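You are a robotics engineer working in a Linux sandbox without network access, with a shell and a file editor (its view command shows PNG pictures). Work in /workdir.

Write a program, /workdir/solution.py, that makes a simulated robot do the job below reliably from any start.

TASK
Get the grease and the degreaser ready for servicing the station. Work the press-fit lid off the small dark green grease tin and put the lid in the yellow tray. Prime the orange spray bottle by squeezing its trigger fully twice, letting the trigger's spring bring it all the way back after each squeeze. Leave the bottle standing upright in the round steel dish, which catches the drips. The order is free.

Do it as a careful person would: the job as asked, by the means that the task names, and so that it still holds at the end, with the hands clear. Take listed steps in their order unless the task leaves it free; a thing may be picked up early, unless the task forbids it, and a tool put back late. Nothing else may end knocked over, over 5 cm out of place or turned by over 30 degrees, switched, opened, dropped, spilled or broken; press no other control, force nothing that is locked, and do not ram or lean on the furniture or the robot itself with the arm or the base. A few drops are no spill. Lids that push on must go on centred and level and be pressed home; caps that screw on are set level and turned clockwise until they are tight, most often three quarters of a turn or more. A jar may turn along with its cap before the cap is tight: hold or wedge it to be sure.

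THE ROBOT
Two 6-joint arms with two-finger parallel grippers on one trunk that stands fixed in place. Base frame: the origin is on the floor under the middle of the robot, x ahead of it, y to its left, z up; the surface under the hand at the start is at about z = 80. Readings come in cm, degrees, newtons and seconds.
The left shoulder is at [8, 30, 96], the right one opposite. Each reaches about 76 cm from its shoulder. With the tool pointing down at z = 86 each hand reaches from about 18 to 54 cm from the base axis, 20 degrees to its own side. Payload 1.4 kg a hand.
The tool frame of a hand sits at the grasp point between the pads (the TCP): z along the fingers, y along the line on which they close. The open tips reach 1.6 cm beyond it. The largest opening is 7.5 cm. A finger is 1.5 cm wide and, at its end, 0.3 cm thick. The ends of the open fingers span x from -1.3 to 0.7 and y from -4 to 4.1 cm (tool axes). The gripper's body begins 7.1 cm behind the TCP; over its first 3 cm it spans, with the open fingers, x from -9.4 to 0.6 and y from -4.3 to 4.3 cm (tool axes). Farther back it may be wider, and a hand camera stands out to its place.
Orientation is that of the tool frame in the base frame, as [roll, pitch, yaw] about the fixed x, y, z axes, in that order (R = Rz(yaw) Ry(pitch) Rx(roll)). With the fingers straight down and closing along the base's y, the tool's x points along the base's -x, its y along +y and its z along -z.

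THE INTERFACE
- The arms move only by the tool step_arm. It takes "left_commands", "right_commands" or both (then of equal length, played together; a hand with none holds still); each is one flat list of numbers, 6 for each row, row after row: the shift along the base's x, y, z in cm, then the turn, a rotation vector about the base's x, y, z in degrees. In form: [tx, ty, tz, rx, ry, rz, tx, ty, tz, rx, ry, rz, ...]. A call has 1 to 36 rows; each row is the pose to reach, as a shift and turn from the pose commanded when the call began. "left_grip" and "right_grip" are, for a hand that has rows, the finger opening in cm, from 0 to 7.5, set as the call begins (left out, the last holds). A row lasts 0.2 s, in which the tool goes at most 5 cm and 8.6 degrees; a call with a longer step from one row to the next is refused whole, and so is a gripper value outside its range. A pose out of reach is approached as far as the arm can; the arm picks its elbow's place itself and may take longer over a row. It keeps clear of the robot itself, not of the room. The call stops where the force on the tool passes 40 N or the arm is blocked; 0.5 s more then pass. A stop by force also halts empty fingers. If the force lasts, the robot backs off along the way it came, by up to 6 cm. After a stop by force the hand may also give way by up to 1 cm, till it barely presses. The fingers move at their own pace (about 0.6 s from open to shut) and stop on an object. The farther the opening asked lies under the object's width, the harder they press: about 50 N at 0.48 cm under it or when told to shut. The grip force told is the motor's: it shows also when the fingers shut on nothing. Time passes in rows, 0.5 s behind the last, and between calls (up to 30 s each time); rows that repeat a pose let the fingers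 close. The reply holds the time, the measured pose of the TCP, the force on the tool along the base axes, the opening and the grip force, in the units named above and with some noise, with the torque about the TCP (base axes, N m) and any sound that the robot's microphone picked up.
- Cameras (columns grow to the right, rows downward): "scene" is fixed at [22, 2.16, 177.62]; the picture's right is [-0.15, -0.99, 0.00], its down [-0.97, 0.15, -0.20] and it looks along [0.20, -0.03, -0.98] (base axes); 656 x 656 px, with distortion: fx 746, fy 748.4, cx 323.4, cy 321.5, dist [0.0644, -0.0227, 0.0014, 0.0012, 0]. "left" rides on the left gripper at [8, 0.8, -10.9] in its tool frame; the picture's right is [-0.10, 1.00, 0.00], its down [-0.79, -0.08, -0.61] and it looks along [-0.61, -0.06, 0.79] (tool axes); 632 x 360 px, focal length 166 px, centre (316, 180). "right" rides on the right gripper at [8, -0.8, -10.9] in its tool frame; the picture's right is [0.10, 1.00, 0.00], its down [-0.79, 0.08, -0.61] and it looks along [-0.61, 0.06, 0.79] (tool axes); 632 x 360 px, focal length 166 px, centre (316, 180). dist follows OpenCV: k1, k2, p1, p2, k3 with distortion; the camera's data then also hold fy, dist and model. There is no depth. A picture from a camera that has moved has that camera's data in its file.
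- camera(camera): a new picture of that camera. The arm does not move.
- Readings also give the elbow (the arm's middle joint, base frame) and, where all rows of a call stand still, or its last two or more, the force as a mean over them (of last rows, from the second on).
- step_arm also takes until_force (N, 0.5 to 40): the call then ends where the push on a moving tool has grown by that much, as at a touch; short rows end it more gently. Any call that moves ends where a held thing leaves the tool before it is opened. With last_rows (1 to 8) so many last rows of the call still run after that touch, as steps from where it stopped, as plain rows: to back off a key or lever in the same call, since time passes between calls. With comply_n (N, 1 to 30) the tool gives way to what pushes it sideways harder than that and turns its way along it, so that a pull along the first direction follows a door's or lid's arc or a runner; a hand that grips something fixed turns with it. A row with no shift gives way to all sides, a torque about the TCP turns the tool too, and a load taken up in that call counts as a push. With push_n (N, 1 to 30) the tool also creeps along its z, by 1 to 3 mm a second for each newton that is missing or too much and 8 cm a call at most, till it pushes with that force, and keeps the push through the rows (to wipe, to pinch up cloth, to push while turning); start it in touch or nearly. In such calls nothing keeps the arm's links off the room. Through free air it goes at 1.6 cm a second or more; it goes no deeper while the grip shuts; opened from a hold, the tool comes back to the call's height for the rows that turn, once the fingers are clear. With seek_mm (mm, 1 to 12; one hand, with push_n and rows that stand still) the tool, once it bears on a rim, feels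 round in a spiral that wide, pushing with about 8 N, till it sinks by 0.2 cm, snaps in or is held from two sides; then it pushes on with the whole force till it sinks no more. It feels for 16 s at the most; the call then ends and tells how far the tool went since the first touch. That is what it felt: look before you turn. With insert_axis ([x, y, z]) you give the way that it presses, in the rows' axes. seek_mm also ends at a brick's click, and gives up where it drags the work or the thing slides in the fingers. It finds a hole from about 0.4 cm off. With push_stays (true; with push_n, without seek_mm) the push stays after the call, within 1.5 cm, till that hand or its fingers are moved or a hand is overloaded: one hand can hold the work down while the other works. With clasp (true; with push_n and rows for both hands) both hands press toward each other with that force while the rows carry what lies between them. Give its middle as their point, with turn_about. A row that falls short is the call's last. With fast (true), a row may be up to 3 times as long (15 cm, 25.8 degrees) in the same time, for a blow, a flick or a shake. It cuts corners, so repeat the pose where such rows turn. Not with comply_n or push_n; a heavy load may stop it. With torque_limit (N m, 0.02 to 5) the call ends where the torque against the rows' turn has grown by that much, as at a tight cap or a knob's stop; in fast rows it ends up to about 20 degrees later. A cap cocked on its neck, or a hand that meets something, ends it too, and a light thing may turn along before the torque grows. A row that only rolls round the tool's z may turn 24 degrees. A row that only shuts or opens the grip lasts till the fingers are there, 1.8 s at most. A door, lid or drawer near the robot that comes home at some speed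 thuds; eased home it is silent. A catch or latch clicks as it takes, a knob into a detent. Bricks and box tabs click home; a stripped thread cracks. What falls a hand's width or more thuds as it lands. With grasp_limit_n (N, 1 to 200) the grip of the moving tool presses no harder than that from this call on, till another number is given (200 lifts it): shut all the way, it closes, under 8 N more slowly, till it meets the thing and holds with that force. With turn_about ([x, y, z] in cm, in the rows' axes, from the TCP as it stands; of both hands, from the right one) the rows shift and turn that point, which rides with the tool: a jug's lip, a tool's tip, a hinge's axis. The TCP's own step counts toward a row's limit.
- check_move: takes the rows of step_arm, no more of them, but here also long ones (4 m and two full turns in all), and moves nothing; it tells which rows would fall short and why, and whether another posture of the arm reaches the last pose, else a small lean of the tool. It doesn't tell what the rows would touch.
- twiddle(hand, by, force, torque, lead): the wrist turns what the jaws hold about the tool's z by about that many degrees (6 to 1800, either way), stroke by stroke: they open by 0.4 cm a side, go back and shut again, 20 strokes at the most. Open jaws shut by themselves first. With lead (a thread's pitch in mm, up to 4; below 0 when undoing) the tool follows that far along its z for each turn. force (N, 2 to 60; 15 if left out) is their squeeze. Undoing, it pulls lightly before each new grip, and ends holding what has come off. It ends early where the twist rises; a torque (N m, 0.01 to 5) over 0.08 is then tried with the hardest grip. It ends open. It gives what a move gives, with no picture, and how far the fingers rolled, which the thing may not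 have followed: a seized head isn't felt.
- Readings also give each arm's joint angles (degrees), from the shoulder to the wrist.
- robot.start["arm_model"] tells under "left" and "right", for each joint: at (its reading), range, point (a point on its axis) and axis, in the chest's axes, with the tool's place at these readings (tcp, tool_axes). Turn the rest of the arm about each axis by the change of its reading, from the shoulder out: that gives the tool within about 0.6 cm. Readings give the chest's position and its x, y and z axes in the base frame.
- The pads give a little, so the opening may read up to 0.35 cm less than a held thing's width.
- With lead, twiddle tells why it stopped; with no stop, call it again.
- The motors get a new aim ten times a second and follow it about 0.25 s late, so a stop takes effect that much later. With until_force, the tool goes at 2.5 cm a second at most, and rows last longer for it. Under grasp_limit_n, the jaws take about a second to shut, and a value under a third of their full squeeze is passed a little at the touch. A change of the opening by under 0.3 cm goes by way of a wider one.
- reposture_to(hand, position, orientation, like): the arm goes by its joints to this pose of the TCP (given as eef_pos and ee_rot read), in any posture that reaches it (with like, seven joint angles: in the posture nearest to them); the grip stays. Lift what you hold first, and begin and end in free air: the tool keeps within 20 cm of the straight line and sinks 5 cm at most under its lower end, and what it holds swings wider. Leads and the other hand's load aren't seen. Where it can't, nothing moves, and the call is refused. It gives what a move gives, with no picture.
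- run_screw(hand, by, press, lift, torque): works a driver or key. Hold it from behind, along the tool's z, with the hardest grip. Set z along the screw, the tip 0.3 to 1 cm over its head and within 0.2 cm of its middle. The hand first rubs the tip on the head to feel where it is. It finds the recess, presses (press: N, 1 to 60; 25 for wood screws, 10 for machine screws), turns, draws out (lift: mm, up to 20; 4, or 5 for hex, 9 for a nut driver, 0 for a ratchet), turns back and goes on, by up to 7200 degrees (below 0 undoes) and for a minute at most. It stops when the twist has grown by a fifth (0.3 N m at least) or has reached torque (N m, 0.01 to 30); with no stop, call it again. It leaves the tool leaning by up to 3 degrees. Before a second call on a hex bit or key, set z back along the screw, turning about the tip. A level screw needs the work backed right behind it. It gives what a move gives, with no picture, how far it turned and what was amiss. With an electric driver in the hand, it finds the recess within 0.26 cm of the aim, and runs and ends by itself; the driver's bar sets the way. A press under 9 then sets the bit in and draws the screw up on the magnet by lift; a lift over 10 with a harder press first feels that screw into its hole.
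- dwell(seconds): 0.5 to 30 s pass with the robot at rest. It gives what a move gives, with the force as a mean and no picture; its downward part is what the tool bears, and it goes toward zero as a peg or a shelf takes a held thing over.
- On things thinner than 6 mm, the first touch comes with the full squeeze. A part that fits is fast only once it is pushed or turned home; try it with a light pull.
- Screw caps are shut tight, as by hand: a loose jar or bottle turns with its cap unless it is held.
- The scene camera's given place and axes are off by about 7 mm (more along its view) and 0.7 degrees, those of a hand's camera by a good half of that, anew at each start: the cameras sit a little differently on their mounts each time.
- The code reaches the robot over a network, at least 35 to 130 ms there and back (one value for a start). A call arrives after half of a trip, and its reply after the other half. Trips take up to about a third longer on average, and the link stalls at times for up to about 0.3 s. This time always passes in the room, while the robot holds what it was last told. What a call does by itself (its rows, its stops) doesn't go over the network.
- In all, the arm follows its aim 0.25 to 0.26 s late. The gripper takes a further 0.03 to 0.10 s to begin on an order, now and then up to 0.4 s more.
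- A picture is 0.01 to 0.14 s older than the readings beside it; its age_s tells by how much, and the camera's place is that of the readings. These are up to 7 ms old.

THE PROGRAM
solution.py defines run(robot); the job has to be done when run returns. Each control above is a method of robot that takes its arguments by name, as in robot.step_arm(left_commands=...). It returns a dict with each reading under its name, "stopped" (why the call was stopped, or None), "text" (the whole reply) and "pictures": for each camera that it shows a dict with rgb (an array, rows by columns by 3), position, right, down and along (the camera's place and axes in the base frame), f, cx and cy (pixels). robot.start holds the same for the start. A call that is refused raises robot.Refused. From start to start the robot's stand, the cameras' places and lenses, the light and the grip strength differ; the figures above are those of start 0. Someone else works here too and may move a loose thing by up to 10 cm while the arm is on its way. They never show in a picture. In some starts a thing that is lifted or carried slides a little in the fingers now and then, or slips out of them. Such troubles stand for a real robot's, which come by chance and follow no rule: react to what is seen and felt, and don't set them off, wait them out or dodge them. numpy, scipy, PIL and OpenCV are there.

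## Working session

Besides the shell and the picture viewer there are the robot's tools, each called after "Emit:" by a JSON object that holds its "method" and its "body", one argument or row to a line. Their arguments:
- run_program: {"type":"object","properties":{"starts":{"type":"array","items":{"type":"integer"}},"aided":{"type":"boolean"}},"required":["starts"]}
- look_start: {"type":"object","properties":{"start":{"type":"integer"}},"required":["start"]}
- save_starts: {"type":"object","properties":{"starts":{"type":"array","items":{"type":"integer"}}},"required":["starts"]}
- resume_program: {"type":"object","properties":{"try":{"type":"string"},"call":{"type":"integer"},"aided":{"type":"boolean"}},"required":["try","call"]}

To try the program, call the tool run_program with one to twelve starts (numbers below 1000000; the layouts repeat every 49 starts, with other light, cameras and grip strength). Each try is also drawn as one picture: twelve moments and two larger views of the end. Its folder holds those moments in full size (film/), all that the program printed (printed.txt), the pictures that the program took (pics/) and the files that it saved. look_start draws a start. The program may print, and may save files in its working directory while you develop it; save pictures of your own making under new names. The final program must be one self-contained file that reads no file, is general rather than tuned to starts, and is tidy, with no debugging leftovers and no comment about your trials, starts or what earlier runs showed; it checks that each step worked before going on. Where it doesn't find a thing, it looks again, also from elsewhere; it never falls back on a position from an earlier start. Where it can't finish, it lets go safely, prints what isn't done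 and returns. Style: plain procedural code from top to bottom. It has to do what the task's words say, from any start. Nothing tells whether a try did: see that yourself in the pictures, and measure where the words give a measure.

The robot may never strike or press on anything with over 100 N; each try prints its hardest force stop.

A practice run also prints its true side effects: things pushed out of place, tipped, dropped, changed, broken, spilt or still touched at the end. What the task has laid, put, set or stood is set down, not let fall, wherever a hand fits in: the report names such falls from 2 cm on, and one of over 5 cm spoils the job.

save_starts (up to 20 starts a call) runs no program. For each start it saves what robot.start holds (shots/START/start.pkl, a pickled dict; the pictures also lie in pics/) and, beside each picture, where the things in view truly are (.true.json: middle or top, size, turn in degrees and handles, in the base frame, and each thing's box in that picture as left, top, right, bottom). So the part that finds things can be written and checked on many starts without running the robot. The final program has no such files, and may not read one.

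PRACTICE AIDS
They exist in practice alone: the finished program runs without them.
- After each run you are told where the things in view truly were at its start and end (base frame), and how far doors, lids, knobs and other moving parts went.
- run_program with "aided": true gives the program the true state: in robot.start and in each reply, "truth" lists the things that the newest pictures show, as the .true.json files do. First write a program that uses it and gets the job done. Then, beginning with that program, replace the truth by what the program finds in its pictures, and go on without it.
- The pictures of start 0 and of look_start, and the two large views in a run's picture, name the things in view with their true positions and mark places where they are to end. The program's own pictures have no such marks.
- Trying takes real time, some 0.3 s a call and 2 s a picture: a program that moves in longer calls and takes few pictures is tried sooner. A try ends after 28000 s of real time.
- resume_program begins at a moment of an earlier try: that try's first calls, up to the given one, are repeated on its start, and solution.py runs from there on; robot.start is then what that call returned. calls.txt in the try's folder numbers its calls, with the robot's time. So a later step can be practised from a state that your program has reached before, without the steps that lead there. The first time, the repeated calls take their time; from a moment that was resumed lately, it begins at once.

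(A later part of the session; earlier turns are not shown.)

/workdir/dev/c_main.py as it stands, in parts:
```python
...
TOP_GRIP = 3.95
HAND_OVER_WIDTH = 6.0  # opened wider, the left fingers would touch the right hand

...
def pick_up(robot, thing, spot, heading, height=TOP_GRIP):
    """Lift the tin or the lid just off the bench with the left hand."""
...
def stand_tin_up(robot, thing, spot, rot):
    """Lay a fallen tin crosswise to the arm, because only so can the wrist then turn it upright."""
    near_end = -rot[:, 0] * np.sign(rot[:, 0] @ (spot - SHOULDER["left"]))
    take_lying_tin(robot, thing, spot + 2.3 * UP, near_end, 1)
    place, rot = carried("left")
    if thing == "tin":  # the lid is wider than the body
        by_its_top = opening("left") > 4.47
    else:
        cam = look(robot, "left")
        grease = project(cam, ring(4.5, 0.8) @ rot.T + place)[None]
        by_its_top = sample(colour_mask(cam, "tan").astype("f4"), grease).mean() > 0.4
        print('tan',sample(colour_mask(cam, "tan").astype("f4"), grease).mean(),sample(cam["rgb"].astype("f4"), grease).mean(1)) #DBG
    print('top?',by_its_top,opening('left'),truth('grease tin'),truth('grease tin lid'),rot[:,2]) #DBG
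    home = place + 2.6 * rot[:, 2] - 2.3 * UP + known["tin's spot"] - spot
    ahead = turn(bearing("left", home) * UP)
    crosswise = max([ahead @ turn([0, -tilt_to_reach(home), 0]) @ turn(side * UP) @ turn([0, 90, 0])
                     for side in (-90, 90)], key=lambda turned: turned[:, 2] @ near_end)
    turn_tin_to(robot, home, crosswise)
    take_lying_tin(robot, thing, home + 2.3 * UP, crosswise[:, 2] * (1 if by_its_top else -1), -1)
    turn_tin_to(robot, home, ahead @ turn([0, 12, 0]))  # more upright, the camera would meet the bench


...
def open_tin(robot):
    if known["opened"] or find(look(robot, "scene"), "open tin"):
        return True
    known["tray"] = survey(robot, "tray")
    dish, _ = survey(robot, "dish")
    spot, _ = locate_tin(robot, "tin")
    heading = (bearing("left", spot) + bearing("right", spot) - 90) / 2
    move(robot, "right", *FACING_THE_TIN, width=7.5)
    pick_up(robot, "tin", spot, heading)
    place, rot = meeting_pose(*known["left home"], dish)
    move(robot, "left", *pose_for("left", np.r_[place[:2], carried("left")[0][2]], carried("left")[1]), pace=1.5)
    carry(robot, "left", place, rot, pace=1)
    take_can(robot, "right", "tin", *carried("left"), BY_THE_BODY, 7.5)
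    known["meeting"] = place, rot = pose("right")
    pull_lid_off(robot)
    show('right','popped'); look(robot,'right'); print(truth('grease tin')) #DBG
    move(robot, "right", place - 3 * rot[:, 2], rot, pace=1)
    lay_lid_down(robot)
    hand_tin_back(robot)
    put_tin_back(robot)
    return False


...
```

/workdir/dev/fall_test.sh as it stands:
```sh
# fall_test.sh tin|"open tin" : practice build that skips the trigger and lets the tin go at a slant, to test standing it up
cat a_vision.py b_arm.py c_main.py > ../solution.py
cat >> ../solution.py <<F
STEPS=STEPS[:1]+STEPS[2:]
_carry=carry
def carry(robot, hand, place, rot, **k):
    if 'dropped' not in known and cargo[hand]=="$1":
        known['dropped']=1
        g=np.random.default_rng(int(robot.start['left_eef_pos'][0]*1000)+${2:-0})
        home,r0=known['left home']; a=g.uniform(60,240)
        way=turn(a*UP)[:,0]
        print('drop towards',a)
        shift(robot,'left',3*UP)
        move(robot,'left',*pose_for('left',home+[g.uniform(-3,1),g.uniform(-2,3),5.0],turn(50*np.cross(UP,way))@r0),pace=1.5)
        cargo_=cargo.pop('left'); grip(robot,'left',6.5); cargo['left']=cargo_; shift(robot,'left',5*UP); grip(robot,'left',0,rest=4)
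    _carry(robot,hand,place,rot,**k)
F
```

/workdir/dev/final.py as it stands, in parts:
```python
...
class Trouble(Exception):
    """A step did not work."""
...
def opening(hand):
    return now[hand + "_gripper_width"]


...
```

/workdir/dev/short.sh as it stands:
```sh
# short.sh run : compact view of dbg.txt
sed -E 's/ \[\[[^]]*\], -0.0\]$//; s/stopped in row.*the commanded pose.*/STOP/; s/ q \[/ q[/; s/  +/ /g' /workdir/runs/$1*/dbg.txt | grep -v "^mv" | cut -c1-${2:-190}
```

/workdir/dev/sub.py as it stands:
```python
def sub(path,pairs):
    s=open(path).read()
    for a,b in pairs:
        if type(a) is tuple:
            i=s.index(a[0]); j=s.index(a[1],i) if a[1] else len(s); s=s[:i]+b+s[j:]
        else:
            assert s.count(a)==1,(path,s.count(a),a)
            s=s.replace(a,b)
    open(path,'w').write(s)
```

Emit:
{"method": "run_program", "body": {
  "starts": [0,1,2,3,4,5],
  "aided": true
}}

```text
start 0: the program ran to its end; ended at 316 s after 294 calls; force stops 0; side effects: none; picture: runs/056_start0/film.png
truly, at the start (base frame, cm): grease tin middle [48.2, 9.0, 82.5], turned -90.0 degrees; degreaser bottle trigger middle [45.2, -1.1, 98.0], turned to -0.0 degrees (shut 0.0, open 20.0); degreaser bottle middle [45.2, -4.2, 91.2], turned -90.0 degrees; parts dish top [48.0, -21.0, 81.4], turned -90.0 degrees; reject tray middle [46.0, 23.0, 80.6], turned -90.0 degrees; steel parts dish middle [48.0, -21.0, 82.1], turned -90.0 degrees; grease tin lid middle [48.2, 9.0, 84.8], turned -90.0 degrees; spare end cap middle [66.5, 28.7, 80.7], turned -90.0 degrees; wide-bore cylinder body middle [66.6, 35.5, 81.5], turned 82.0 degrees; spare end cap middle [66.5, 23.7, 80.7], turned -90.0 degrees; wide-bore cylinder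 body middle [66.4, 40.4, 81.5], turned -136.0 degrees; upper coils middle [71.5, 29.9, 81.7], slid to 0.0 (shut 0.0, open 0.8); upper coils middle [71.5, 27.5, 81.7], slid to 0.0 (shut 0.0, open 0.8); coil spring middle [71.5, 29.9, 80.9], turned 153.0 degrees; coil spring middle [71.5, 27.5, 80.9], turned -12.0 degrees; upper coils middle [71.2, 22.5, 81.7], slid to 0.0 (shut 0.0, open 0.8)
truly, at the end (base frame, cm): grease tin middle [48.4, 9.2, 82.5], turned -83.0 degrees; degreaser bottle trigger middle [47.9, -18.4, 99.4], turned to -0.0 degrees (shut 0.0, open 20.0); degreaser bottle middle [47.9, -21.5, 92.6], turned -89.0 degrees; grease tin lid middle [45.5, 24.0, 80.8], turned -58.0 degrees; reject tray middle [46.0, 23.0, 80.6], turned -90.0 degrees; steel parts dish middle [48.0, -21.0, 82.1], turned -90.0 degrees; wide-bore cylinder body middle [66.6, 35.5, 81.5], turned 82.0 degrees; wide-bore cylinder body middle [66.4, 40.4, 81.5], turned -136.0 degrees; spare end cap middle [66.5, 28.7, 80.7], turned -90.0 degrees; spare end cap middle [66.5, 23.7, 80.7], turned -90.0 degrees; narrow-bore cylinder body middle [71.6, 35.3, 81.5], turned -42.0 degrees; upper coils middle [71.5, 29.9, 81.7], slid to 0.0 (shut 0.0, open 0.8)
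truly, parts that move: degreaser bottle trigger turns from 0 (shut) to 20 (open) degrees: -0 at the start, -0 to -0 on the way, -0 at the end; upper coils slides from 0 (shut) to 8 (open) mm: 0 at the start, 0 to 0 on the way, 0 at the end; spring feeder slide slides from 0 (shut) to 66 (open) mm: 0 at the start, 0 to 0 on the way, 0 at the end
t 102.7 # 28 Starting a step anew: the tin slipped out of the left hand
t 153.2 # 41 Starting a step anew: the tin slipped out of the left hand
t 308.8 # 88 The job is done.

start 1: the program ran to its end; ended at 379 s after 327 calls; force stops 0; side effects: none; picture: runs/056_start1/film.png
truly, at the start (base frame, cm): grease tin middle [53.2, 4.0, 82.5], turned -90.0 degrees; degreaser bottle trigger middle [50.2, -6.1, 98.0], turned to -0.0 degrees (shut 0.0, open 20.0); degreaser bottle middle [50.2, -9.2, 91.2], turned -90.0 degrees; parts dish top [53.0, -26.0, 81.4], turned -90.0 degrees; steel parts dish middle [53.0, -26.0, 82.1], turned -90.0 degrees; reject tray middle [51.0, 18.0, 80.6], turned -90.0 degrees; grease tin lid middle [53.2, 4.0, 84.8], turned -90.0 degrees; wide-bore cylinder body middle [71.6, 30.5, 81.5], turned 82.0 degrees; wide-bore cylinder body middle [71.4, 35.4, 81.5], turned -136.0 degrees; spare end cap middle [71.5, 23.7, 80.7], turned -90.0 degrees; wide-bore cylinder body middle [71.5, 40.7, 81.5], turned 46.0 degrees; spare end cap middle [71.5, 18.7, 80.7], turned -90.0 degrees; wide-bore cylinder body middle [71.5, 45.3, 81.5], turned -99.0 degrees; narrow-bore cylinder body middle [76.6, 30.3, 81.5], turned -42.0 degrees; upper coils middle [76.5, 24.9, 81.7], slid to 0.0 (shut 0.0, open 0.8); narrow-bore cylinder body middle [76.5, 35.6, 81.5], turned 164.0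 degrees
truly, at the end (base frame, cm): grease tin middle [53.5, 4.1, 82.5], turned -115.0 degrees; degreaser bottle trigger middle [52.9, -22.6, 99.4], turned to -0.0 degrees (shut 0.0, open 20.0); degreaser bottle middle [53.0, -25.7, 92.6], turned -89.0 degrees; steel parts dish middle [53.0, -26.0, 82.1], turned -90.0 degrees; grease tin lid middle [51.3, 18.5, 80.8], turned -88.0 degrees; reject tray middle [51.1, 18.4, 80.6], turned -90.0 degrees; wide-bore cylinder body middle [71.4, 35.4, 81.5], turned -136.0 degrees; wide-bore cylinder body middle [71.6, 30.5, 81.5], turned 82.0 degrees; wide-bore cylinder body middle [71.5, 40.7, 81.5], turned 46.0 degrees
truly, parts that move: degreaser bottle trigger turns from 0 (shut) to 20 (open) degrees: -0 at the start, -0 to -0 on the way, -0 at the end; upper coils slides from 0 (shut) to 8 (open) mm: 0 at the start, 0 to 0 on the way, 0 at the end; spring feeder slide slides from 0 (shut) to 66 (open) mm: 0 at the start, 0 to 0 on the way, 0 at the end
t 110.7 # 31 Starting a step anew: the tin slipped out of the left hand
t 371.5 # 93 The job is done.

start 2: the program ran to its end; ended at 274 s after 252 calls; force stops 0; side effects: none; picture: runs/056_start2/film.png
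truly, at the start (base frame, cm): grease tin middle [48.2, 4.0, 82.5], turned -90.0 degrees; degreaser bottle trigger middle [45.2, -6.1, 98.0], turned to -0.0 degrees (shut 0.0, open 20.0); degreaser bottle middle [45.2, -9.2, 91.2], turned -90.0 degrees; parts dish top [48.0, -26.0, 81.4], turned -90.0 degrees; steel parts dish middle [48.0, -26.0, 82.1], turned -90.0 degrees; reject tray middle [46.0, 18.0, 80.6], turned -90.0 degrees; grease tin lid middle [48.2, 4.0, 84.8], turned -90.0 degrees; wide-bore cylinder body middle [66.6, 30.5, 81.5], turned 82.0 degrees; wide-bore cylinder body middle [66.4, 35.4, 81.5], turned -136.0 degrees; spare end cap middle [66.5, 23.7, 80.7], turned -90.0 degrees; wide-bore cylinder body middle [66.5, 40.7, 81.5], turned 46.0 degrees; spare end cap middle [66.5, 18.7, 80.7], turned -90.0 degrees; wide-bore cylinder body middle [66.5, 45.3, 81.5], turned -99.0 degrees; narrow-bore cylinder body middle [71.6, 30.3, 81.5], turned -42.0 degrees; upper coils middle [71.5, 24.9, 81.7], slid to 0.0 (shut 0.0, open 0.8); coil spring middle [71.5, 24.9, 80.9], turned 153.0 degrees
truly, at the end (base frame, cm): grease tin middle [48.2, 3.6, 82.5], turned -144.0 degrees; degreaser bottle trigger middle [47.4, -21.7, 99.4], turned to -0.0 degrees (shut 0.0, open 20.0); degreaser bottle middle [47.8, -24.7, 92.6], turned -83.0 degrees; steel parts dish middle [48.0, -26.0, 82.1], turned -90.0 degrees; grease tin lid middle [45.8, 18.2, 80.8], turned -120.0 degrees; reject tray middle [46.0, 18.0, 80.6], turned -90.0 degrees; wide-bore cylinder body middle [66.4, 35.4, 81.5], turned -136.0 degrees; wide-bore cylinder body middle [66.6, 30.5, 81.5], turned 82.0 degrees; wide-bore cylinder body middle [66.5, 40.7, 81.5], turned 46.0 degrees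; spare end cap middle [66.5, 23.7, 80.7], turned -90.0 degrees; spare end cap middle [66.5, 18.7, 80.7], turned -90.0 degrees; narrow-bore cylinder body middle [71.5, 35.6, 81.5], turned 164.0 degrees; narrow-bore cylinder body middle [71.6, 30.3, 81.5], turned -42.0 degrees
truly, parts that move: degreaser bottle trigger turns from 0 (shut) to 20 (open) degrees: -0 at the start, -0 to -0 on the way, -0 at the end; upper coils slides from 0 (shut) to 8 (open) mm: 0 at the start, 0 to 0 on the way, 0 at the end; spring feeder slide slides from 0 (shut) to 66 (open) mm: 0 at the start, 0 to 0 on the way, 0 at the end
t 109.7 # 33 Starting a step anew: the tin slipped out of the left hand
t 266.9 # 81 The job is done.

start 3: the program ran to its end; ended at 593 s after 503 calls; force stops 0; side effects: grease tin tipped; reject tray was pushed out of place; grease tin was pushed out of place; picture: runs/056_start3/film.png
truly, at the start (base frame, cm): grease tin middle [58.2, 9.0, 82.5], turned -90.0 degrees; degreaser bottle trigger middle [55.2, -1.1, 98.0], turned to -0.0 degrees (shut 0.0, open 20.0); degreaser bottle middle [55.2, -4.2, 91.2], turned -90.0 degrees; parts dish top [58.0, -21.0, 81.4], turned -90.0 degrees; reject tray middle [56.0, 23.0, 80.6], turned -90.0 degrees; steel parts dish middle [58.0, -21.0, 82.1], turned -90.0 degrees; grease tin lid middle [58.2, 9.0, 84.8], turned -90.0 degrees; spare end cap middle [76.5, 28.7, 80.7], turned -90.0 degrees; wide-bore cylinder body middle [76.6, 35.5, 81.5], turned 82.0 degrees; spare end cap middle [76.5, 23.7, 80.7], turned -90.0 degrees; wide-bore cylinder body middle [76.4, 40.4, 81.5], turned -136.0 degrees; wide-bore cylinder body middle [76.5, 45.7, 81.5], turned 46.0 degrees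; upper coils middle [81.5, 29.9, 81.7], slid to 0.0 (shut 0.0, open 0.8); upper coils middle [81.5, 27.5, 81.7], slid to 0.0 (shut 0.0, open 0.8); coil spring middle [81.5, 29.9, 80.9], turned 153.0 degrees; coil spring middle [81.5, 27.5, 80.9], turned -12.0 degrees
truly, at the end (base frame, cm): grease tin middle [66.4, 22.0, 82.8], turned -86.0 degrees; degreaser bottle trigger middle [57.6, -16.9, 99.4], turned to -0.0 degrees (shut 0.0, open 20.0); degreaser bottle middle [57.7, -20.0, 92.6], turned -89.0 degrees; steel parts dish middle [58.0, -21.0, 82.1], turned -90.0 degrees; grease tin lid middle [49.5, 9.4, 80.5], turned -115.0 degrees; reject tray middle [63.4, 22.2, 80.6], turned -87.0 degrees
truly, parts that move: degreaser bottle trigger turns from 0 (shut) to 20 (open) degrees: -0 at the start, -0 to -0 on the way, -0 at the end; upper coils slides from 0 (shut) to 8 (open) mm: 0 at the start, 0 to 0 on the way, 0 at the end; spring feeder slide slides from 0 (shut) to 66 (open) mm: 0 at the start, 0 to 0 on the way, 0 at the end
t 122.1 # 33 Starting a step anew: the tin slipped out of the left hand
t 171.5 # 44 Starting a step anew: the tin slipped out of the left hand
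t 281.9 # 67 Starting a step anew: stopped in row 3 (left hand): the arm was blocked; the commanded pose is now the measured one
t 297.7 # 69 While letting go: stopped in row 4 (left hand): the arm was blocked; the commanded pose is now the measured one
t 310.9 # 70 While letting go: stopped in row 4 (left hand): the arm was blocked; the commanded pose is now the measured one
t 326.0 # 71 While letting go: stopped in row 4 (left hand): the arm was blocked; the commanded pose is now the measured one
t 362.7 # 76 Starting a step anew: the open tin was not found
t 374.7 # 82 Starting a step anew: the open tin was not found
t 386.7 # 88 Starting a step anew: the open tin was not found
t 398.5 # 94 Starting a step anew: the open tin was not found
t 410.4 # 100 Starting a step anew: the open tin was not found
t 422.0 # 106 Starting a step anew: the open tin was not found
t 433.7 # 112 Starting a step anew: the open tin was not found
t 445.4 # 118 Starting a step anew: the open tin was not found
t 457.0 # 124 Starting a step anew: the open tin was not found
t 468.4 # 130 Starting a step anew: the open tin was not found
t 484.6 # 138 Starting a step anew: the open tin was not found
t 496.6 # 144 Starting a step anew: the open tin was not found
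t 508.7 # 150 Starting a step anew: the open tin was not found
t 520.7 # 156 Starting a step anew: the open tin was not found
t 532.8 # 162 Starting a step anew: the open tin was not found
t 544.9 # 168 Starting a step anew: the open tin was not found
t 556.7 # 174 Starting a step anew: the open tin was not found
t 568.6 # 180 Starting a step anew: the open tin was not found
t 580.7 # 186 Starting a step anew: the open tin was not found
t 592.9 # 192 Starting a step anew: the open tin was not found
t 592.9 # 193 Not done: put the lid in the tray; leave the tin standing in its place

start 4: the program ran to its end; ended at 343 s after 292 calls; force stops 0; side effects: none; picture: runs/056_start4/film.png
truly, at the start (base frame, cm): grease tin middle [53.2, 14.0, 82.5], turned -90.0 degrees; degreaser bottle trigger middle [50.2, 3.9, 98.0], turned to -0.0 degrees (shut 0.0, open 20.0); degreaser bottle middle [50.2, 0.8, 91.2], turned -90.0 degrees; parts dish top [53.0, -16.0, 81.4], turned -90.0 degrees; reject tray middle [51.0, 28.0, 80.6], turned -90.0 degrees; steel parts dish middle [53.0, -16.0, 82.1], turned -90.0 degrees; grease tin lid middle [53.2, 14.0, 84.8], turned -90.0 degrees; spare end cap middle [71.5, 28.7, 80.7], turned -90.0 degrees; wide-bore cylinder body middle [71.4, 45.4, 81.5], turned -136.0 degrees; tray of spare parts middle [76.5, 31.2, 80.6], turned -90.0 degrees; wide-bore cylinder body middle [71.5, 50.7, 81.5], turned 46.0 degrees; tray of empty bodies middle [76.5, 48.0, 80.6], turned -90.0 degrees; wide plastic piston middle [81.4, 33.7, 81.2], turned -90.0 degrees; narrow-bore cylinder body middle [76.7, 50.5, 81.5], turned -116.0 degrees; wide-bore cylinder body middle [81.4, 40.5, 81.5], turned -115.0 degrees
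truly, at the end (base frame, cm): grease tin middle [53.2, 13.7, 82.5], turned -97.0 degrees; degreaser bottle trigger middle [52.3, -14.0, 99.4], turned to -0.0 degrees (shut 0.0, open 20.0); degreaser bottle middle [52.3, -17.1, 92.6], turned -90.0 degrees; parts dish top [53.0, -16.0, 81.4], turned -90.0 degrees; grease tin lid middle [51.3, 27.8, 80.8], turned -67.0 degrees; reject tray middle [51.0, 28.0, 80.6], turned -90.0 degrees; steel parts dish middle [53.0, -16.0, 82.1], turned -90.0 degrees; spare end cap middle [71.5, 33.7, 80.7], turned -90.0 degrees; spare end cap middle [71.5, 28.7, 80.7], turned -90.0 degrees; wide-bore cylinder body middle [71.6, 40.5, 81.5], turned 82.0 degrees
truly, parts that move: degreaser bottle trigger turns from 0 (shut) to 20 (open) degrees: -0 at the start, -0 to -0 on the way, -0 at the end; upper coils slides from 0 (shut) to 8 (open) mm: 0 at the start, 0 to 0 on the way, 0 at the end; spring feeder slide slides from 0 (shut) to 66 (open) mm: 0 at the start, 0 to 0 on the way, 0 at the end
t 102.0 # 27 Starting a step anew: the tin slipped out of the left hand
t 334.9 # 89 The job is done.

start 5: the program ran to its end; ended at 351 s after 314 calls; force stops 0; side effects: none; picture: runs/056_start5/film.png
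truly, at the start (base frame, cm): grease tin middle [53.2, 9.0, 82.5], turned -90.0 degrees; degreaser bottle trigger middle [50.2, -1.1, 98.0], turned to -0.0 degrees (shut 0.0, open 20.0); degreaser bottle middle [50.2, -4.2, 91.2], turned -90.0 degrees; parts dish top [53.0, -21.0, 81.4], turned -90.0 degrees; reject tray middle [51.0, 23.0, 80.6], turned -90.0 degrees; steel parts dish middle [53.0, -21.0, 82.1], turned -90.0 degrees; grease tin lid middle [53.2, 9.0, 84.8], turned -90.0 degrees; spare end cap middle [71.5, 28.7, 80.7], turned -90.0 degrees; wide-bore cylinder body middle [71.6, 35.5, 81.5], turned 82.0 degrees; spare end cap middle [71.5, 23.7, 80.7], turned -90.0 degrees; wide-bore cylinder body middle [71.4, 40.4, 81.5], turned -136.0 degrees; wide-bore cylinder body middle [71.5, 45.7, 81.5], turned 46.0 degrees; upper coils middle [76.5, 29.9, 81.7], slid to 0.0 (shut 0.0, open 0.8); upper coils middle [76.5, 27.5, 81.7], slid to 0.0 (shut 0.0, open 0.8); coil spring middle [76.5, 29.9, 80.9], turned 153.0 degrees; coil spring middle [76.5, 27.5, 80.9], turned -12.0 degrees
truly, at the end (base frame, cm): grease tin middle [53.3, 9.2, 82.5], turned 147.0 degrees; degreaser bottle trigger middle [51.1, -18.6, 99.4], turned to -0.0 degrees (shut 0.0, open 20.0); degreaser bottle middle [51.9, -21.6, 92.6], turned -75.0 degrees; grease tin lid middle [50.8, 22.7, 80.8], turned 171.0 degrees; reject tray middle [51.0, 23.0, 80.6], turned -90.0 degrees; steel parts dish middle [53.0, -21.0, 82.1], turned -90.0 degrees; wide-bore cylinder body middle [71.6, 35.5, 81.5], turned 82.0 degrees; wide-bore cylinder body middle [71.4, 40.4, 81.5], turned -136.0 degrees; spare end cap middle [71.5, 28.7, 80.7], turned -90.0 degrees
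truly, parts that move: degreaser bottle trigger turns from 0 (shut) to 20 (open) degrees: -0 at the start, -0 to -0 on the way, -0 at the end; upper coils slides from 0 (shut) to 8 (open) mm: 0 at the start, 0 to 0 on the way, 0 at the end; spring feeder slide slides from 0 (shut) to 66 (open) mm: 0 at the start, 0 to 0 on the way, 0 at the end
t 104.2 # 30 Starting a step anew: the tin slipped out of the left hand
t 344.1 # 93 The job is done.
```

```bash
cd /workdir/dev; for s in 0 1 2 4 5; do echo == $s; sh short.sh 056_start$s 200 | grep -E "drop tow|fallen|top\?|Starting|tin down|note" ; done; echo; sh short.sh 056_start3 210 | sed -n '/drop tow/,/open tin was not found/p'
```

```text
== 0
drop towards 117.60969332344543
Starting a step anew: the tin slipped out of the left hand
find#32 fallen tin 0.71 [45.4 4. 80. ] 17 [[45.8, 5.8, 82.5], -80.0, 0]
note l t 153.2 p [49.21, 12.47, 87.92] F [-5.4, -0.3, -1.3] w 0.0 0.3 q[11, 45, 70, 53, 54, -16] STOP
Starting a step anew: the tin slipped out of the left hand
note r t 166.2 p [24.66, -19.89, 100.94] F [2.8, 3.8, -3.9] w 7.5 0.0 q[2, -67, 153, 30, 51, -18] ["right hand out of reach, approached as far as the arm can: row 3 (row 3: the arm would meet the robo
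find#45 fallen tin 0.73 [48.3 8.75 80. ] 23 [[48.4, 10.5, 82.5], -82.0, 0]
note l t 248.8 p [50.66, 15.94, 94.92] F [0.9, -0.9, -1.8] w 4.58 49.1 q[6, 43, 58, 66, 53, -15] ['heard: pop']
tin down l t 299.7 p [48.33, 9.66, 84.68] F [8.4, -2.7, 1.5] w 4.4 37.1 q[26, 46, 70, 50, 88, -10] 
== 1
drop towards 218.5033735031488
Starting a step anew: the tin slipped out of the left hand
find#35 fallen tin 1.00 [58.63 -0.42 80. ] 141 [[57.8, -0.4, 82.3], -127.0, 89]
top? False 4.38 [[57.9, -0.4, 82.3], -127.0, 88] [[59.7, -1.8, 82.4], -127.0, 88] [-0.78 0.62 0.08]
tin down l t 165.2 p [55.23, 5.77, 82.46] F [5.3, -0.2, -0.3] w 4.38 36.0 q[16, 53, 72, 37, 40, -106] 
tin down l t 214.3 p [53.88, 3.12, 85.14] F [-2.7, 1.1, 1.4] w 4.6 35.8 q[30, 35, 108, -22, 91, -1] 
note r t 296.9 p [48.56, 6.92, 87.44] F [-1.9, -0.9, -1.5] w 4.35 51.4 q[38, 35, 107, -25, 80, -7] ['heard: pop']
tin down l t 361.0 p [53.13, 4.2, 85.11] F [5.4, -3.2, 3.9] w 4.41 35.9 q[28, 48, 69, 35, 86, -13] 
== 2
drop towards 218.5033735031488
Starting a step anew: the tin slipped out of the left hand
note r t 123.4 p [24.02, -19.94, 101.17] F [1.9, 1.9, -2.0] w 7.49 0.2 q[2, -67, 152, 33, 50, -18] ["right hand out of reach, approached as far as the arm can: row 3 (row 3: the arm would meet the rob
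find#37 fallen tin 0.81 [47.68 5.34 80. ] 133 [[48.4, 5.1, 82.5], -143.0, 0]
note r t 196.9 p [46.44, 4.91, 87.46] F [-0.8, -0.2, 0.7] w 4.32 58.6 q[37, 31, 118, -35, 73, -17] ['heard: pop']
tin down l t 257.1 p [47.96, 3.84, 84.94] F [2.5, -1.6, 0.3] w 4.42 35.8 q[32, 47, 68, 47, 90, -7] 
== 4
drop towards 212.76681106071803
Starting a step anew: the tin slipped out of the left hand
find#31 fallen tin 1.00 [56.62 12.48 80. ] 4 [[56.3, 13.5, 82.3], -84.0, 89]
top? False 4.34 [[56.3, 13.5, 82.3], -84.0, 89] [[58.6, 13.7, 82.3], -84.0, 89] [-1. -0.09 -0.03]
tin down l t 159.0 p [52.43, 11.64, 83.1] F [-1.6, 0.5, 1.8] w 4.34 37.0 q[26, 41, 86, 37, 118, 99] 
tin down l t 200.3 p [52.97, 14.01, 85.31] F [-0.8, 0.7, 3.2] w 4.62 33.4 q[18, 26, 123, -28, 87, 2] 
note r t 265.2 p [52.4, 13.79, 84.93] F [-5.6, -3.6, 1.3] w 4.39 55.3 q[40, 52, 81, -15, 71, -21] ['heard: pop']
tin down l t 325.1 p [53.22, 13.56, 84.91] F [5.6, -2.0, 2.5] w 4.43 34.7 q[19, 48, 65, 48, 86, -14] 
== 5
drop towards 68.09393193798653
Starting a step anew: the tin slipped out of the left hand
note l t 109.3 p [54.94, 19.45, 98.14] F [4.1, -1.9, -1.0] w 0.0 38.9 q[-3, 62, 25, 84, 30, -27] ['left hand out of reach, approached as far as the arm can: row 3 (row 3: joint 4 at its end (1 is at t
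find#34 fallen tin 1.00 [58.77 -0.3 80. ] 13 [[58.4, 1.4, 82.3], 105.0, 89]
top? False 4.32 [[58.5, 1.1, 82.3], 106.0, 89] [[60.7, 1.7, 82.3], 106.0, 89] [-0.97 -0.23 0.01]
tin down l t 152.7 p [52.32, 6.17, 83.47] F [-6.1, 5.8, 0.4] w 4.32 39.5 q[38, 52, 71, 50, 140, 112] 
note l t 159.5 p [49.67, 3.46, 87.05] F [3.7, -3.9, -2.0] w 7.04 0.0 q[43, 50, 66, 61, 140, 118] ['left hand out of reach, approached as far as the arm can: row 2 (row 2: joint 6 at its end (1 is at t
tin down l t 201.4 p [53.35, 8.8, 86.35] F [0.3, -0.3, 1.5] w 4.57 39.0 q[23, 29, 118, -27, 88, 1] 
note l t 279.3 p [51.99, 12.96, 92.16] F [-1.2, -0.7, -1.2] w 4.61 49.5 q[8, 43, 66, 52, 50, -13] ['heard: pop']
tin down l t 334.7 p [52.81, 9.08, 85.46] F [-2.6, 1.5, 0.5] w 4.42 38.5 q[23, 42, 77, 34, 83, -13] 

drop towards 94.2271377411482
Starting a step anew: the tin slipped out of the left hand
 l t 122.1 p [55.43, 12.18, 93.5] F [0.9, -0.3, -2.4] w 0.01 35.2 q[5, 33, 98, -8, 39, 12] 
 r t 122.1 p [30.12, -14.23, 98.01] F [-0.1, -0.7, -0.3] w 7.49 0.0 q[22, -44, 158, -2, 69, -8] 
('degreaser bottle', [[57.7, -20.0, 92.6], -89.0, 0]) ('grease tin', [[58.3, 5.2, 82.3], -154.0, 89]) ('grease tin lid', [[59.2, 3.2, 82.3], -154.0, 89])
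find#34 open tin 0.34 [57.55 26.7 80. ] 0 [[58.3, 5.2, 82.3], -154.0, 89]
find#35 tray 0.98 [55.07 23.63 80. ] 0 [[56.0, 23.0, 80.6], -90.0, 0]
find#36 dish 0.64 [ 57. -20. 80.] 0.0 [[58.0, -21.0, 82.1], -90.0, 0]
find#37 open tin 0.35 [57.55 26.68 80. ] 0 [[58.3, 5.2, 82.3], -154.0, 89]
find#37 fallen tin 0.99 [57.33 5.84 80. ] 116 [[58.3, 5.2, 82.3], -154.0, 89]
see#38 t 144.3 l tin [60.32 1.5 81.99] [-25.45 50.9 ] 11 | 0.86 d 2.7 tip [-7.41 0.27 10.39] w 6.17 [[58.3, 5.2, 82.3], -154.0, 89]
see#39 t 150.1 l tin [60.03 1.62 82.32] [-25.5 50.88] 14 | 0.84 d 0.5 tip [-3.26 -0.36 6.23] w 6.17 [[58.3, 5.2, 82.3], -154.0, 89]
see#40 t 153.3 l tin [60.1 1.54 82.42] [-25.4 50.91] 14 | 0.82 d 0.2 tip [-3.42 -0.02 6.82] w 6.17 [[58.3, 5.2, 82.3], -154.0, 89]
see#41 t 157.6 l tin [59.98 1.55 82.41] [-25.4 50.92] 14 | 0.82 d 0.1 tip [-1.46 -0.18 5.16] w 6.17 [[58.3, 5.2, 82.3], -154.0, 89]
see#42 t 160.5 l tin [59.86 1.52 82.51] [-25.49 50.86] 13 | 0.83 d 0.2 tip [ 0.36 -0.14 4.07] w 6.17 [[58.3, 5.2, 82.3], -154.0, 89]
grip l t 164.2 p [57.57, 5.89, 83.25] F [-1.8, 0.9, 0.8] w 4.34 40.1 q[24, 47, 78, 17, 78, -39] 
see#43 t 164.2 l tin [59.94 1.64 82.54] [-25.58 50.82] 14 | 0.89 d 0.1 tip [ 0.31 -0.07 3.93] w 4.34 [[58.4, 5.3, 82.3], -154.0, 89]
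top? False 4.34 [[58.4, 5.3, 82.3], -154.0, 89] [[59.4, 3.2, 82.3], -154.0, 89] [-0.45 0.89 -0.06]
note l t 171.5 p [59.49, 9.59, 87.15] F [-4.7, 0.8, -0.3] w 0.01 34.1 q[14, 45, 76, 29, 51, -99] STOP
Starting a step anew: the tin slipped out of the left hand
 l t 171.5 p [59.49, 9.59, 87.15] F [-4.7, 0.8, -0.3] w 0.01 34.1 q[14, 45, 76, 29, 51, -99] STOP
 r t 171.5 p [32.82, -34.0, 100.48] F [-1.2, -0.4, -0.1] w 7.49 0.0 q[-19, -59, 164, -5, 72, -4] STOP
('degreaser bottle', [[57.7, -20.0, 92.6], -89.0, 0]) ('grease tin', [[61.0, 11.6, 82.7], -112.0, 180]) ('grease tin lid', [[61.0, 11.6, 80.5], -112.0, 180])
find#45 open tin 0.35 [57.57 26.69 80. ] 0 [[61.0, 11.6, 82.7], -112.0, 180]
find#46 tray 0.98 [55.08 23.63 80. ] 0 [[56.0, 23.0, 80.6], -90.0, 0]
find#47 dish 0.64 [ 57. -20. 80.] 0.0 [[58.0, -21.0, 82.1], -90.0, 0]
find#48 open tin 0.36 [57.58 26.69 80. ] 0 [[61.0, 11.6, 82.7], -112.0, 180]
find#48 fallen tin 0.78 [59.92 12.46 80. ] 13 [[61.0, 11.6, 82.7], -112.0, 180]
find#49 tin 1.00 [59.83 12.42 80. ] 0 [[61.0, 11.6, 82.7], -112.0, 180]
see#50 t 188.1 l tin [61.88 10.84 79.69] [-0.2 -0.33] -36 | 0.85 d 2.6 tip [-6.86 0.37 11.25] w 7.47 [[61.0, 11.6, 82.7], -112.0, 180]
see#51 t 192.3 l tin [61.51 10.8 79.79] [-0.21 -0.58] -34 | 0.81 d 0.4 tip [-2.1 0.38 7.66] w 7.47 [[61.0, 11.6, 82.7], -112.0, 180]
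see#52 t 195.9 l tin [61.39 10.79 79.85] [-0.17 -0.66] -34 | 0.79 d 0.1 tip [-1.02 0.04 5.46] w 7.47 [[61.0, 11.6, 82.7], -112.0, 180]
see#53 t 200.9 l tin [61.31 10.82 79.96] [-0.31 -0.49] -33 | 0.75 d 0.1 tip [-0.01 -0.03 3.75] w 7.47 [[61.0, 11.6, 82.7], -112.0, 180]
grip l t 205.1 p [60.6, 11.22, 85.09] F [4.1, -0.8, 2.2] w 4.35 39.1 q[18, 56, 54, 39, 82, -14] 
see#54 t 205.1 l tin [61.29 10.76 80.01] [-0.51 -0.35] -33 | 0.84 d 0.1 tip [0.03 0.06 3.72] w 4.35 [[60.9, 11.5, 82.7], -112.0, 180]
see#55 t 213.0 l tin [51.58 11.95 84.2 ] [14.98 24.13] -32 | 0.82 d 0.4 tip [-0.02 0.07 4.12] w 4.35 [[52.0, 13.7, 87.0], -111.0, 149]
see#56 t 216.5 r tin [51.6 13.85 85.92] [11.65 27.2 ] -30 | 0.80 d 2.6 tip [ 1.22 -7.86 -1.25] w 7.49 [[52.0, 13.8, 87.0], -111.0, 149]
see#57 t 219.8 r tin [51.7 13.88 85.88] [10.68 24.78] -31 | 0.82 d 0.1 tip [-0.15 -4.08 0.95] w 7.49 [[52.0, 13.8, 87.0], -111.0, 149]
see#58 t 224.1 r tin [51.65 13.47 85.86] [10.45 24.88] -30 | 0.84 d 0.4 tip [-0.08 -1.12 1.28] w 7.49 [[52.0, 13.8, 87.0], -111.0, 149]
see#59 t 228.6 r tin [51.76 13.54 85.95] [10.26 24.78] -30 | 0.85 d 0.2 tip [-0.03 -1.66 1. ] w 7.49 [[52.0, 13.8, 87.0], -111.0, 149]
see#60 t 232.4 r tin [51.37 13.53 85.77] [10.27 24.56] -30 | 0.84 d 0.4 tip [0.36 0.58 1.67] w 7.49 [[52.0, 13.8, 87.0], -111.0, 149]
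see#61 t 236.9 r tin [51.37 13.51 85.89] [10.04 24.36] -30 | 0.82 d 0.1 tip [-0.06 0.64 0.98] w 7.49 [[52.0, 13.8, 87.0], -111.0, 149]
see#62 t 241.6 r tin [51.49 13.39 85.97] [ 9.78 24.47] -30 | 0.83 d 0.2 tip [-0.08 0.53 1.46] w 7.49 [[52.0, 13.8, 87.0], -111.0, 149]
grip r t 245.2 p [51.09, 13.23, 87.62] F [1.8, 2.0, -0.3] w 4.56 38.2 q[40, 46, 91, -25, 73, -11] 
see#63 t 245.2 r tin [51.39 13.4 85.93] [ 9.9 24.6] -30 | 0.80 d 0.1 tip [-0.05 0.54 1.55] w 4.56 [[52.0, 13.8, 87.0], -111.0, 149]
see#64 t 245.2 l tin [51.65 12.03 84.23] [14.13 23.79] -32 | 0.86 d 0.0 tip [0.02 0.13 4.11] w 4.35 [[52.0, 13.8, 87.0], -111.0, 149]
 gap 0.06 [-6.2, -0.8, -2.4] 4.31 4.57
 gap 0.07 [-6.2, -1.8, -3.5] 4.31 4.57
 gap 0.15 [-8.6, -2.1, -4.5] 4.31 4.57
 gap 0.18 [-2.3, -1.7, -2.3] 4.31 4.57
 gap 0.23 [-7.4, -2.5, -5.5] 4.31 4.57
 gap 0.26 [-8.2, -3.1, -5.0] 4.31 4.57
note l t 263.1 p [54.05, 17.48, 94.49] F [-1.8, -0.7, -3.2] w 4.31 50.4 q[3, 44, 59, 57, 51, -13] ['heard: pop']
 gap 5.17 [-2.1, -0.7, -2.6] 4.31 4.57
popped r t 264.1 p [51.11, 13.47, 88.94] F [0.4, 1.0, 1.1] w 4.57 50.7 q[40, 45, 87, -16, 74, -12] 
[[53.8, 16.4, 92.5], -110.0, 149]
see#66 t 267.6 l tray [57.49 22.65 79.42] [0.8 1.46] 1 | 0.59 d 2.7 tip [-1.87 1.01 8.98] w 4.31 [[56.0, 23.0, 80.6], -90.0, 0]
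 settle left [ 0.67 -0.11 0.99] [ 0.1 1.43 -0.15]
note l t 281.9 p [61.25, 22.04, 85.34] F [-0.6, 0.5, 3.7] w 4.31 51.1 q[8, 41, 86, 9, 91, 1] STOP
Starting a step anew: STOP
 l t 281.9 p [61.25, 22.04, 85.34] F [-0.6, 0.5, 3.7] w 4.31 51.1 q[8, 41, 86, 9, 91, 1] STOP
 r t 281.9 p [49.49, 10.68, 87.39] F [-0.2, -0.3, -0.3] w 4.57 50.2 q[39, 41, 100, -27, 73, -12] STOP
('degreaser bottle', [[57.7, -20.0, 92.6], -89.0, 0]) ('grease tin', [[61.7, 22.4, 82.8], -88.0, 179]) ('grease tin lid', [[49.7, 10.4, 84.9], -111.0, 147])
see#68 t 284.5 l tray [60.18 22.42 79.44] [0.42 2.19] 1 | 0.59 d 2.7 tip [-2. -0.25 8.66] w 4.3 [[58.6, 22.7, 80.6], -90.0, 0]
 settle left [ 0.99 -0.21 1.34] [0.44 2.49 0.13]
note l t 297.7 p [63.22, 21.92, 85.69] F [-4.2, 1.5, 1.9] w 4.3 49.4 q[8, 46, 75, 17, 90, 0] STOP
While letting go: STOP
see#69 t 300.0 l tray [62.05 22.24 79.5 ] [0.48 1.87] 1 | 0.61 d 1.9 tip [-1.11 -0.3 8.37] w 4.3 [[60.7, 22.5, 80.6], -90.0, 0]
 settle left [ 0.87 -0.13 1.31] [0.34 2.4 0.13]
note l t 310.9 p [63.9, 21.91, 85.81] F [-1.4, 0.5, 1.5] w 4.3 49.7 q[8, 50, 66, 25, 90, 0] STOP
While letting go: STOP
see#70 t 313.1 l tray [62.75 22.13 79.42] [0.83 1.43] 1 | 0.63 d 0.7 tip [ 0.16 -0.21 9.11] w 4.3 [[61.5, 22.5, 80.6], -90.0, 0]
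 settle left [ 1. -0.12 1.25] [ 0.43 2.49 -0.13]
note l t 326.0 p [65.75, 21.79, 85.71] F [-5.0, 0.9, 1.9] w 4.3 49.5 q[8, 53, 63, 23, 90, 0] STOP
While letting go: STOP
find#71 open tin 0.40 [64.41 26.05 80. ] 0 [[66.4, 22.0, 82.8], -86.0, 180]
find#71 fallen tin 0.47 [65.48 22.67 80. ] 25 [[66.4, 22.0, 82.8], -86.0, 180]
find#72 open tin 0.41 [64.41 26.21 80. ] 0 [[66.4, 22.0, 82.8], -86.0, 180]
find#73 open tin 0.40 [64.44 26.22 80. ] 0 [[66.4, 22.0, 82.8], -86.0, 180]
find#74 open tin 0.47 [55.86 21.5 80. ] 0 [[66.4, 22.0, 82.8], -86.0, 180]
find#75 open tin 0.37 [53.38 24.15 80. ] 0 [[66.4, 22.0, 82.8], -86.0, 180]
Starting a step anew: the open tin was not found
```

View /workdir/runs/056_start3/film.png

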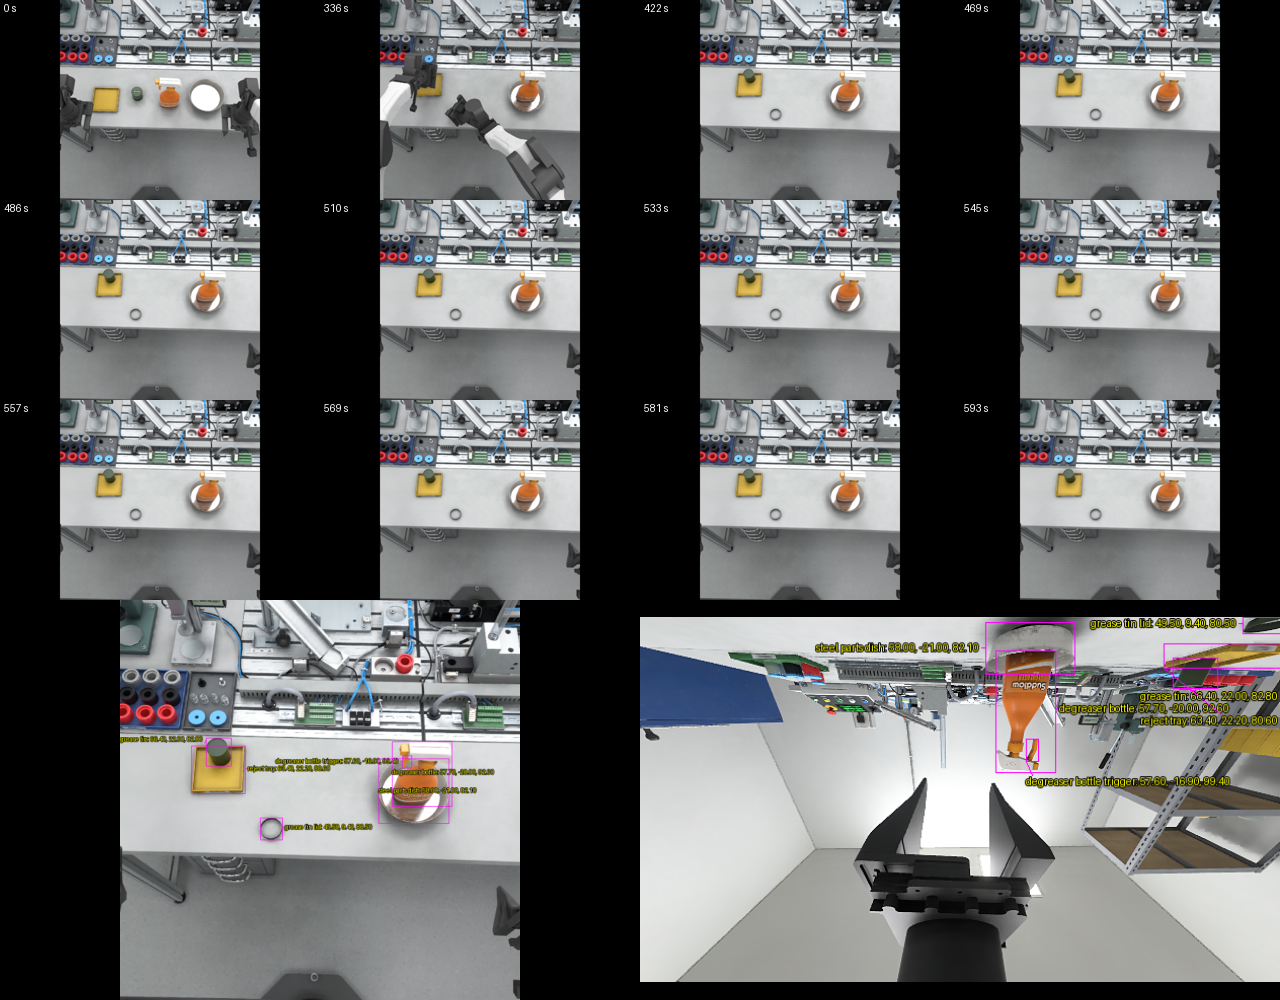

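```bash
cd /workdir/runs; ls -d 0[2-4]* | wc -l; for d in 0[2-4]*; do if grep -q "slipped" $d/printed.txt 2>/dev/null; then echo $d $(grep -o "the [a-z ]* slipped out of the [a-z]* hand" $d/printed.txt | tr '\n' ';') '|' $(tail -1 $d/printed.txt | cut -c1-80); fi; done; grep -h "^grip *l" 0[4-5]*/dbg.txt | sed -E 's/.* w ([0-9.]+) .*/\1/' | sort | uniq -c | tr '\n' ';'
```

```text
123
024_start11 the bottle slipped out of the right hand; | t 208.8 # 64 Not done: stand the bottle in the dish; squeeze the trigger twice;
043_start116 the tin slipped out of the left hand; | t 462.9 # 120 The job is done.
045_start0 the lid slipped out of the left hand; | t 308.5 # 126 Not done: put the lid in the tray
045_start1 the lid slipped out of the left hand; | t 226.4 # 70 The job is done.
045_start2 the lid slipped out of the left hand; | t 221.2 # 73 The job is done.
045_start3 the lid slipped out of the left hand; | t 329.1 # 120 Not done: put the lid in the tray
045_start5 the lid slipped out of the left hand; | t 261.4 # 79 The job is done.
045_start6 the lid slipped out of the left hand; | t 248.7 # 109 Not done: put the lid in the tray
046_start0 the lid slipped out of the left hand; | t 227.0 # 68 The job is done.
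046_start3 the lid slipped out of the left hand; | t 254.6 # 70 The job is done.
046_start5 the lid slipped out of the left hand; | t 218.7 # 63 The job is done.
046_start6 the lid slipped out of the left hand; | t 208.2 # 59 The job is done.
046_start7 the lid slipped out of the left hand; | t 243.7 # 67 The job is done.
046_start8 the lid slipped out of the left hand; | t 264.9 # 74 The job is done.
049_start133 the tin slipped out of the left hand; | Not done: take the lid off the tin; put the lid in the tray; leave the tin stand
049_start134 the bottle slipped out of the right hand; | Not done: stand the bottle in the dish; squeeze the trigger twice; take the lid
      1 0.01;      1 4.32;      3 4.34;      1 4.35;      1 4.36;      4 4.37;      6 4.38;     14 4.39;     11 4.4;     10 4.41;      6 4.42;      4 4.43;      2 4.44;      1 4.47;      1 4.54;      2 4.55;      3 4.56;      5 4.57;     10 4.58;     16 4.59;     14 4.6;     10 4.61;      8 4.62;      8 4.63;      1 4.86;      1 4.88;
```

```bash
cd /workdir/runs; ls 049_start134 049_start134/film 051_start134 | head -50; cat 052_start134/printed.txt | head -20
```

```text
049_start134:
calls.txt
film
film.png
pics
printed.txt
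solution.py

049_start134/film:
00_0s.png
01_17s.png
02_43s.png
03_65s.png
04_85s.png
05_105s.png
06_124s.png
07_146s.png
08_177s.png
09_186s.png
10_202s.png
11_221s.png

051_start134:
calls.txt
film
film.png
pics
printed.txt
solution.py
['time_s: 31.4', 'left_eef_pos: [31.51, 34.13, 99.03]', 'left_ee_rot: [179.5, 25.1, -179.9]', 'left_force: [1.1, 0.2, 0.4]', 'left_torque: [0.0, 0.01, 0.07]', 'left_gripper_width: 7.48', 'left_grip_force: 0.0', 'left_joint angles: [-10.0, -16.5, 0.0, 117.2, 54.4, 86.4, -9.0]', 'right_eef_pos: [48.87, -5.29, 95.79]', 'right_ee_rot: [-149.1, 80.2, -149.0]', 'right_force: [1.2, 1.6, -6.9]', 'right_torque: [0.14, -0.06, -0.01]', 'right_gripper_width: 3.25', 'right_grip_force: 32.7', 'right_joint angles: [42.9, 19.8, 0.0, 125.8, -44.2, 132.6, 2.7]', "right joints allow a turn about the tool's z of: [110.0, -120.0]"]
```

```bash
cd /workdir/dev; python - <<'EOF'
from sub import sub
sub('c_main.py',[
('''    if thing == "tin":  # the lid is wider than the body
        by_its_top = opening("left") > 4.47
''','''    if thing == "tin":
        by_its_top = opening("left") > WIDER_THAN_BODY
'''),
('''HAND_OVER_WIDTH = 6.0 ''','''WIDER_THAN_BODY = 4.47  # an opening that only a grip on the lid exceeds
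HAND_OVER_WIDTH = 6.0 '''),
('''    pick_up(robot, "tin", spot, heading)
''','''    pick_up(robot, "tin", spot, heading)
    if opening("left") < WIDER_THAN_BODY:
        raise Trouble("the fingers did not find the lid on top of the tin")
'''),
])
EOF
sed -i 's/a=g.uniform(60,240)/a=g.uniform(60,120) if g.uniform()<0.5 else g.uniform(150,240)/; s/turn(50\*np/turn(56*np/' fall_test.sh; sh fall_test.sh "open tin" 1
```

```text
(no output)
```

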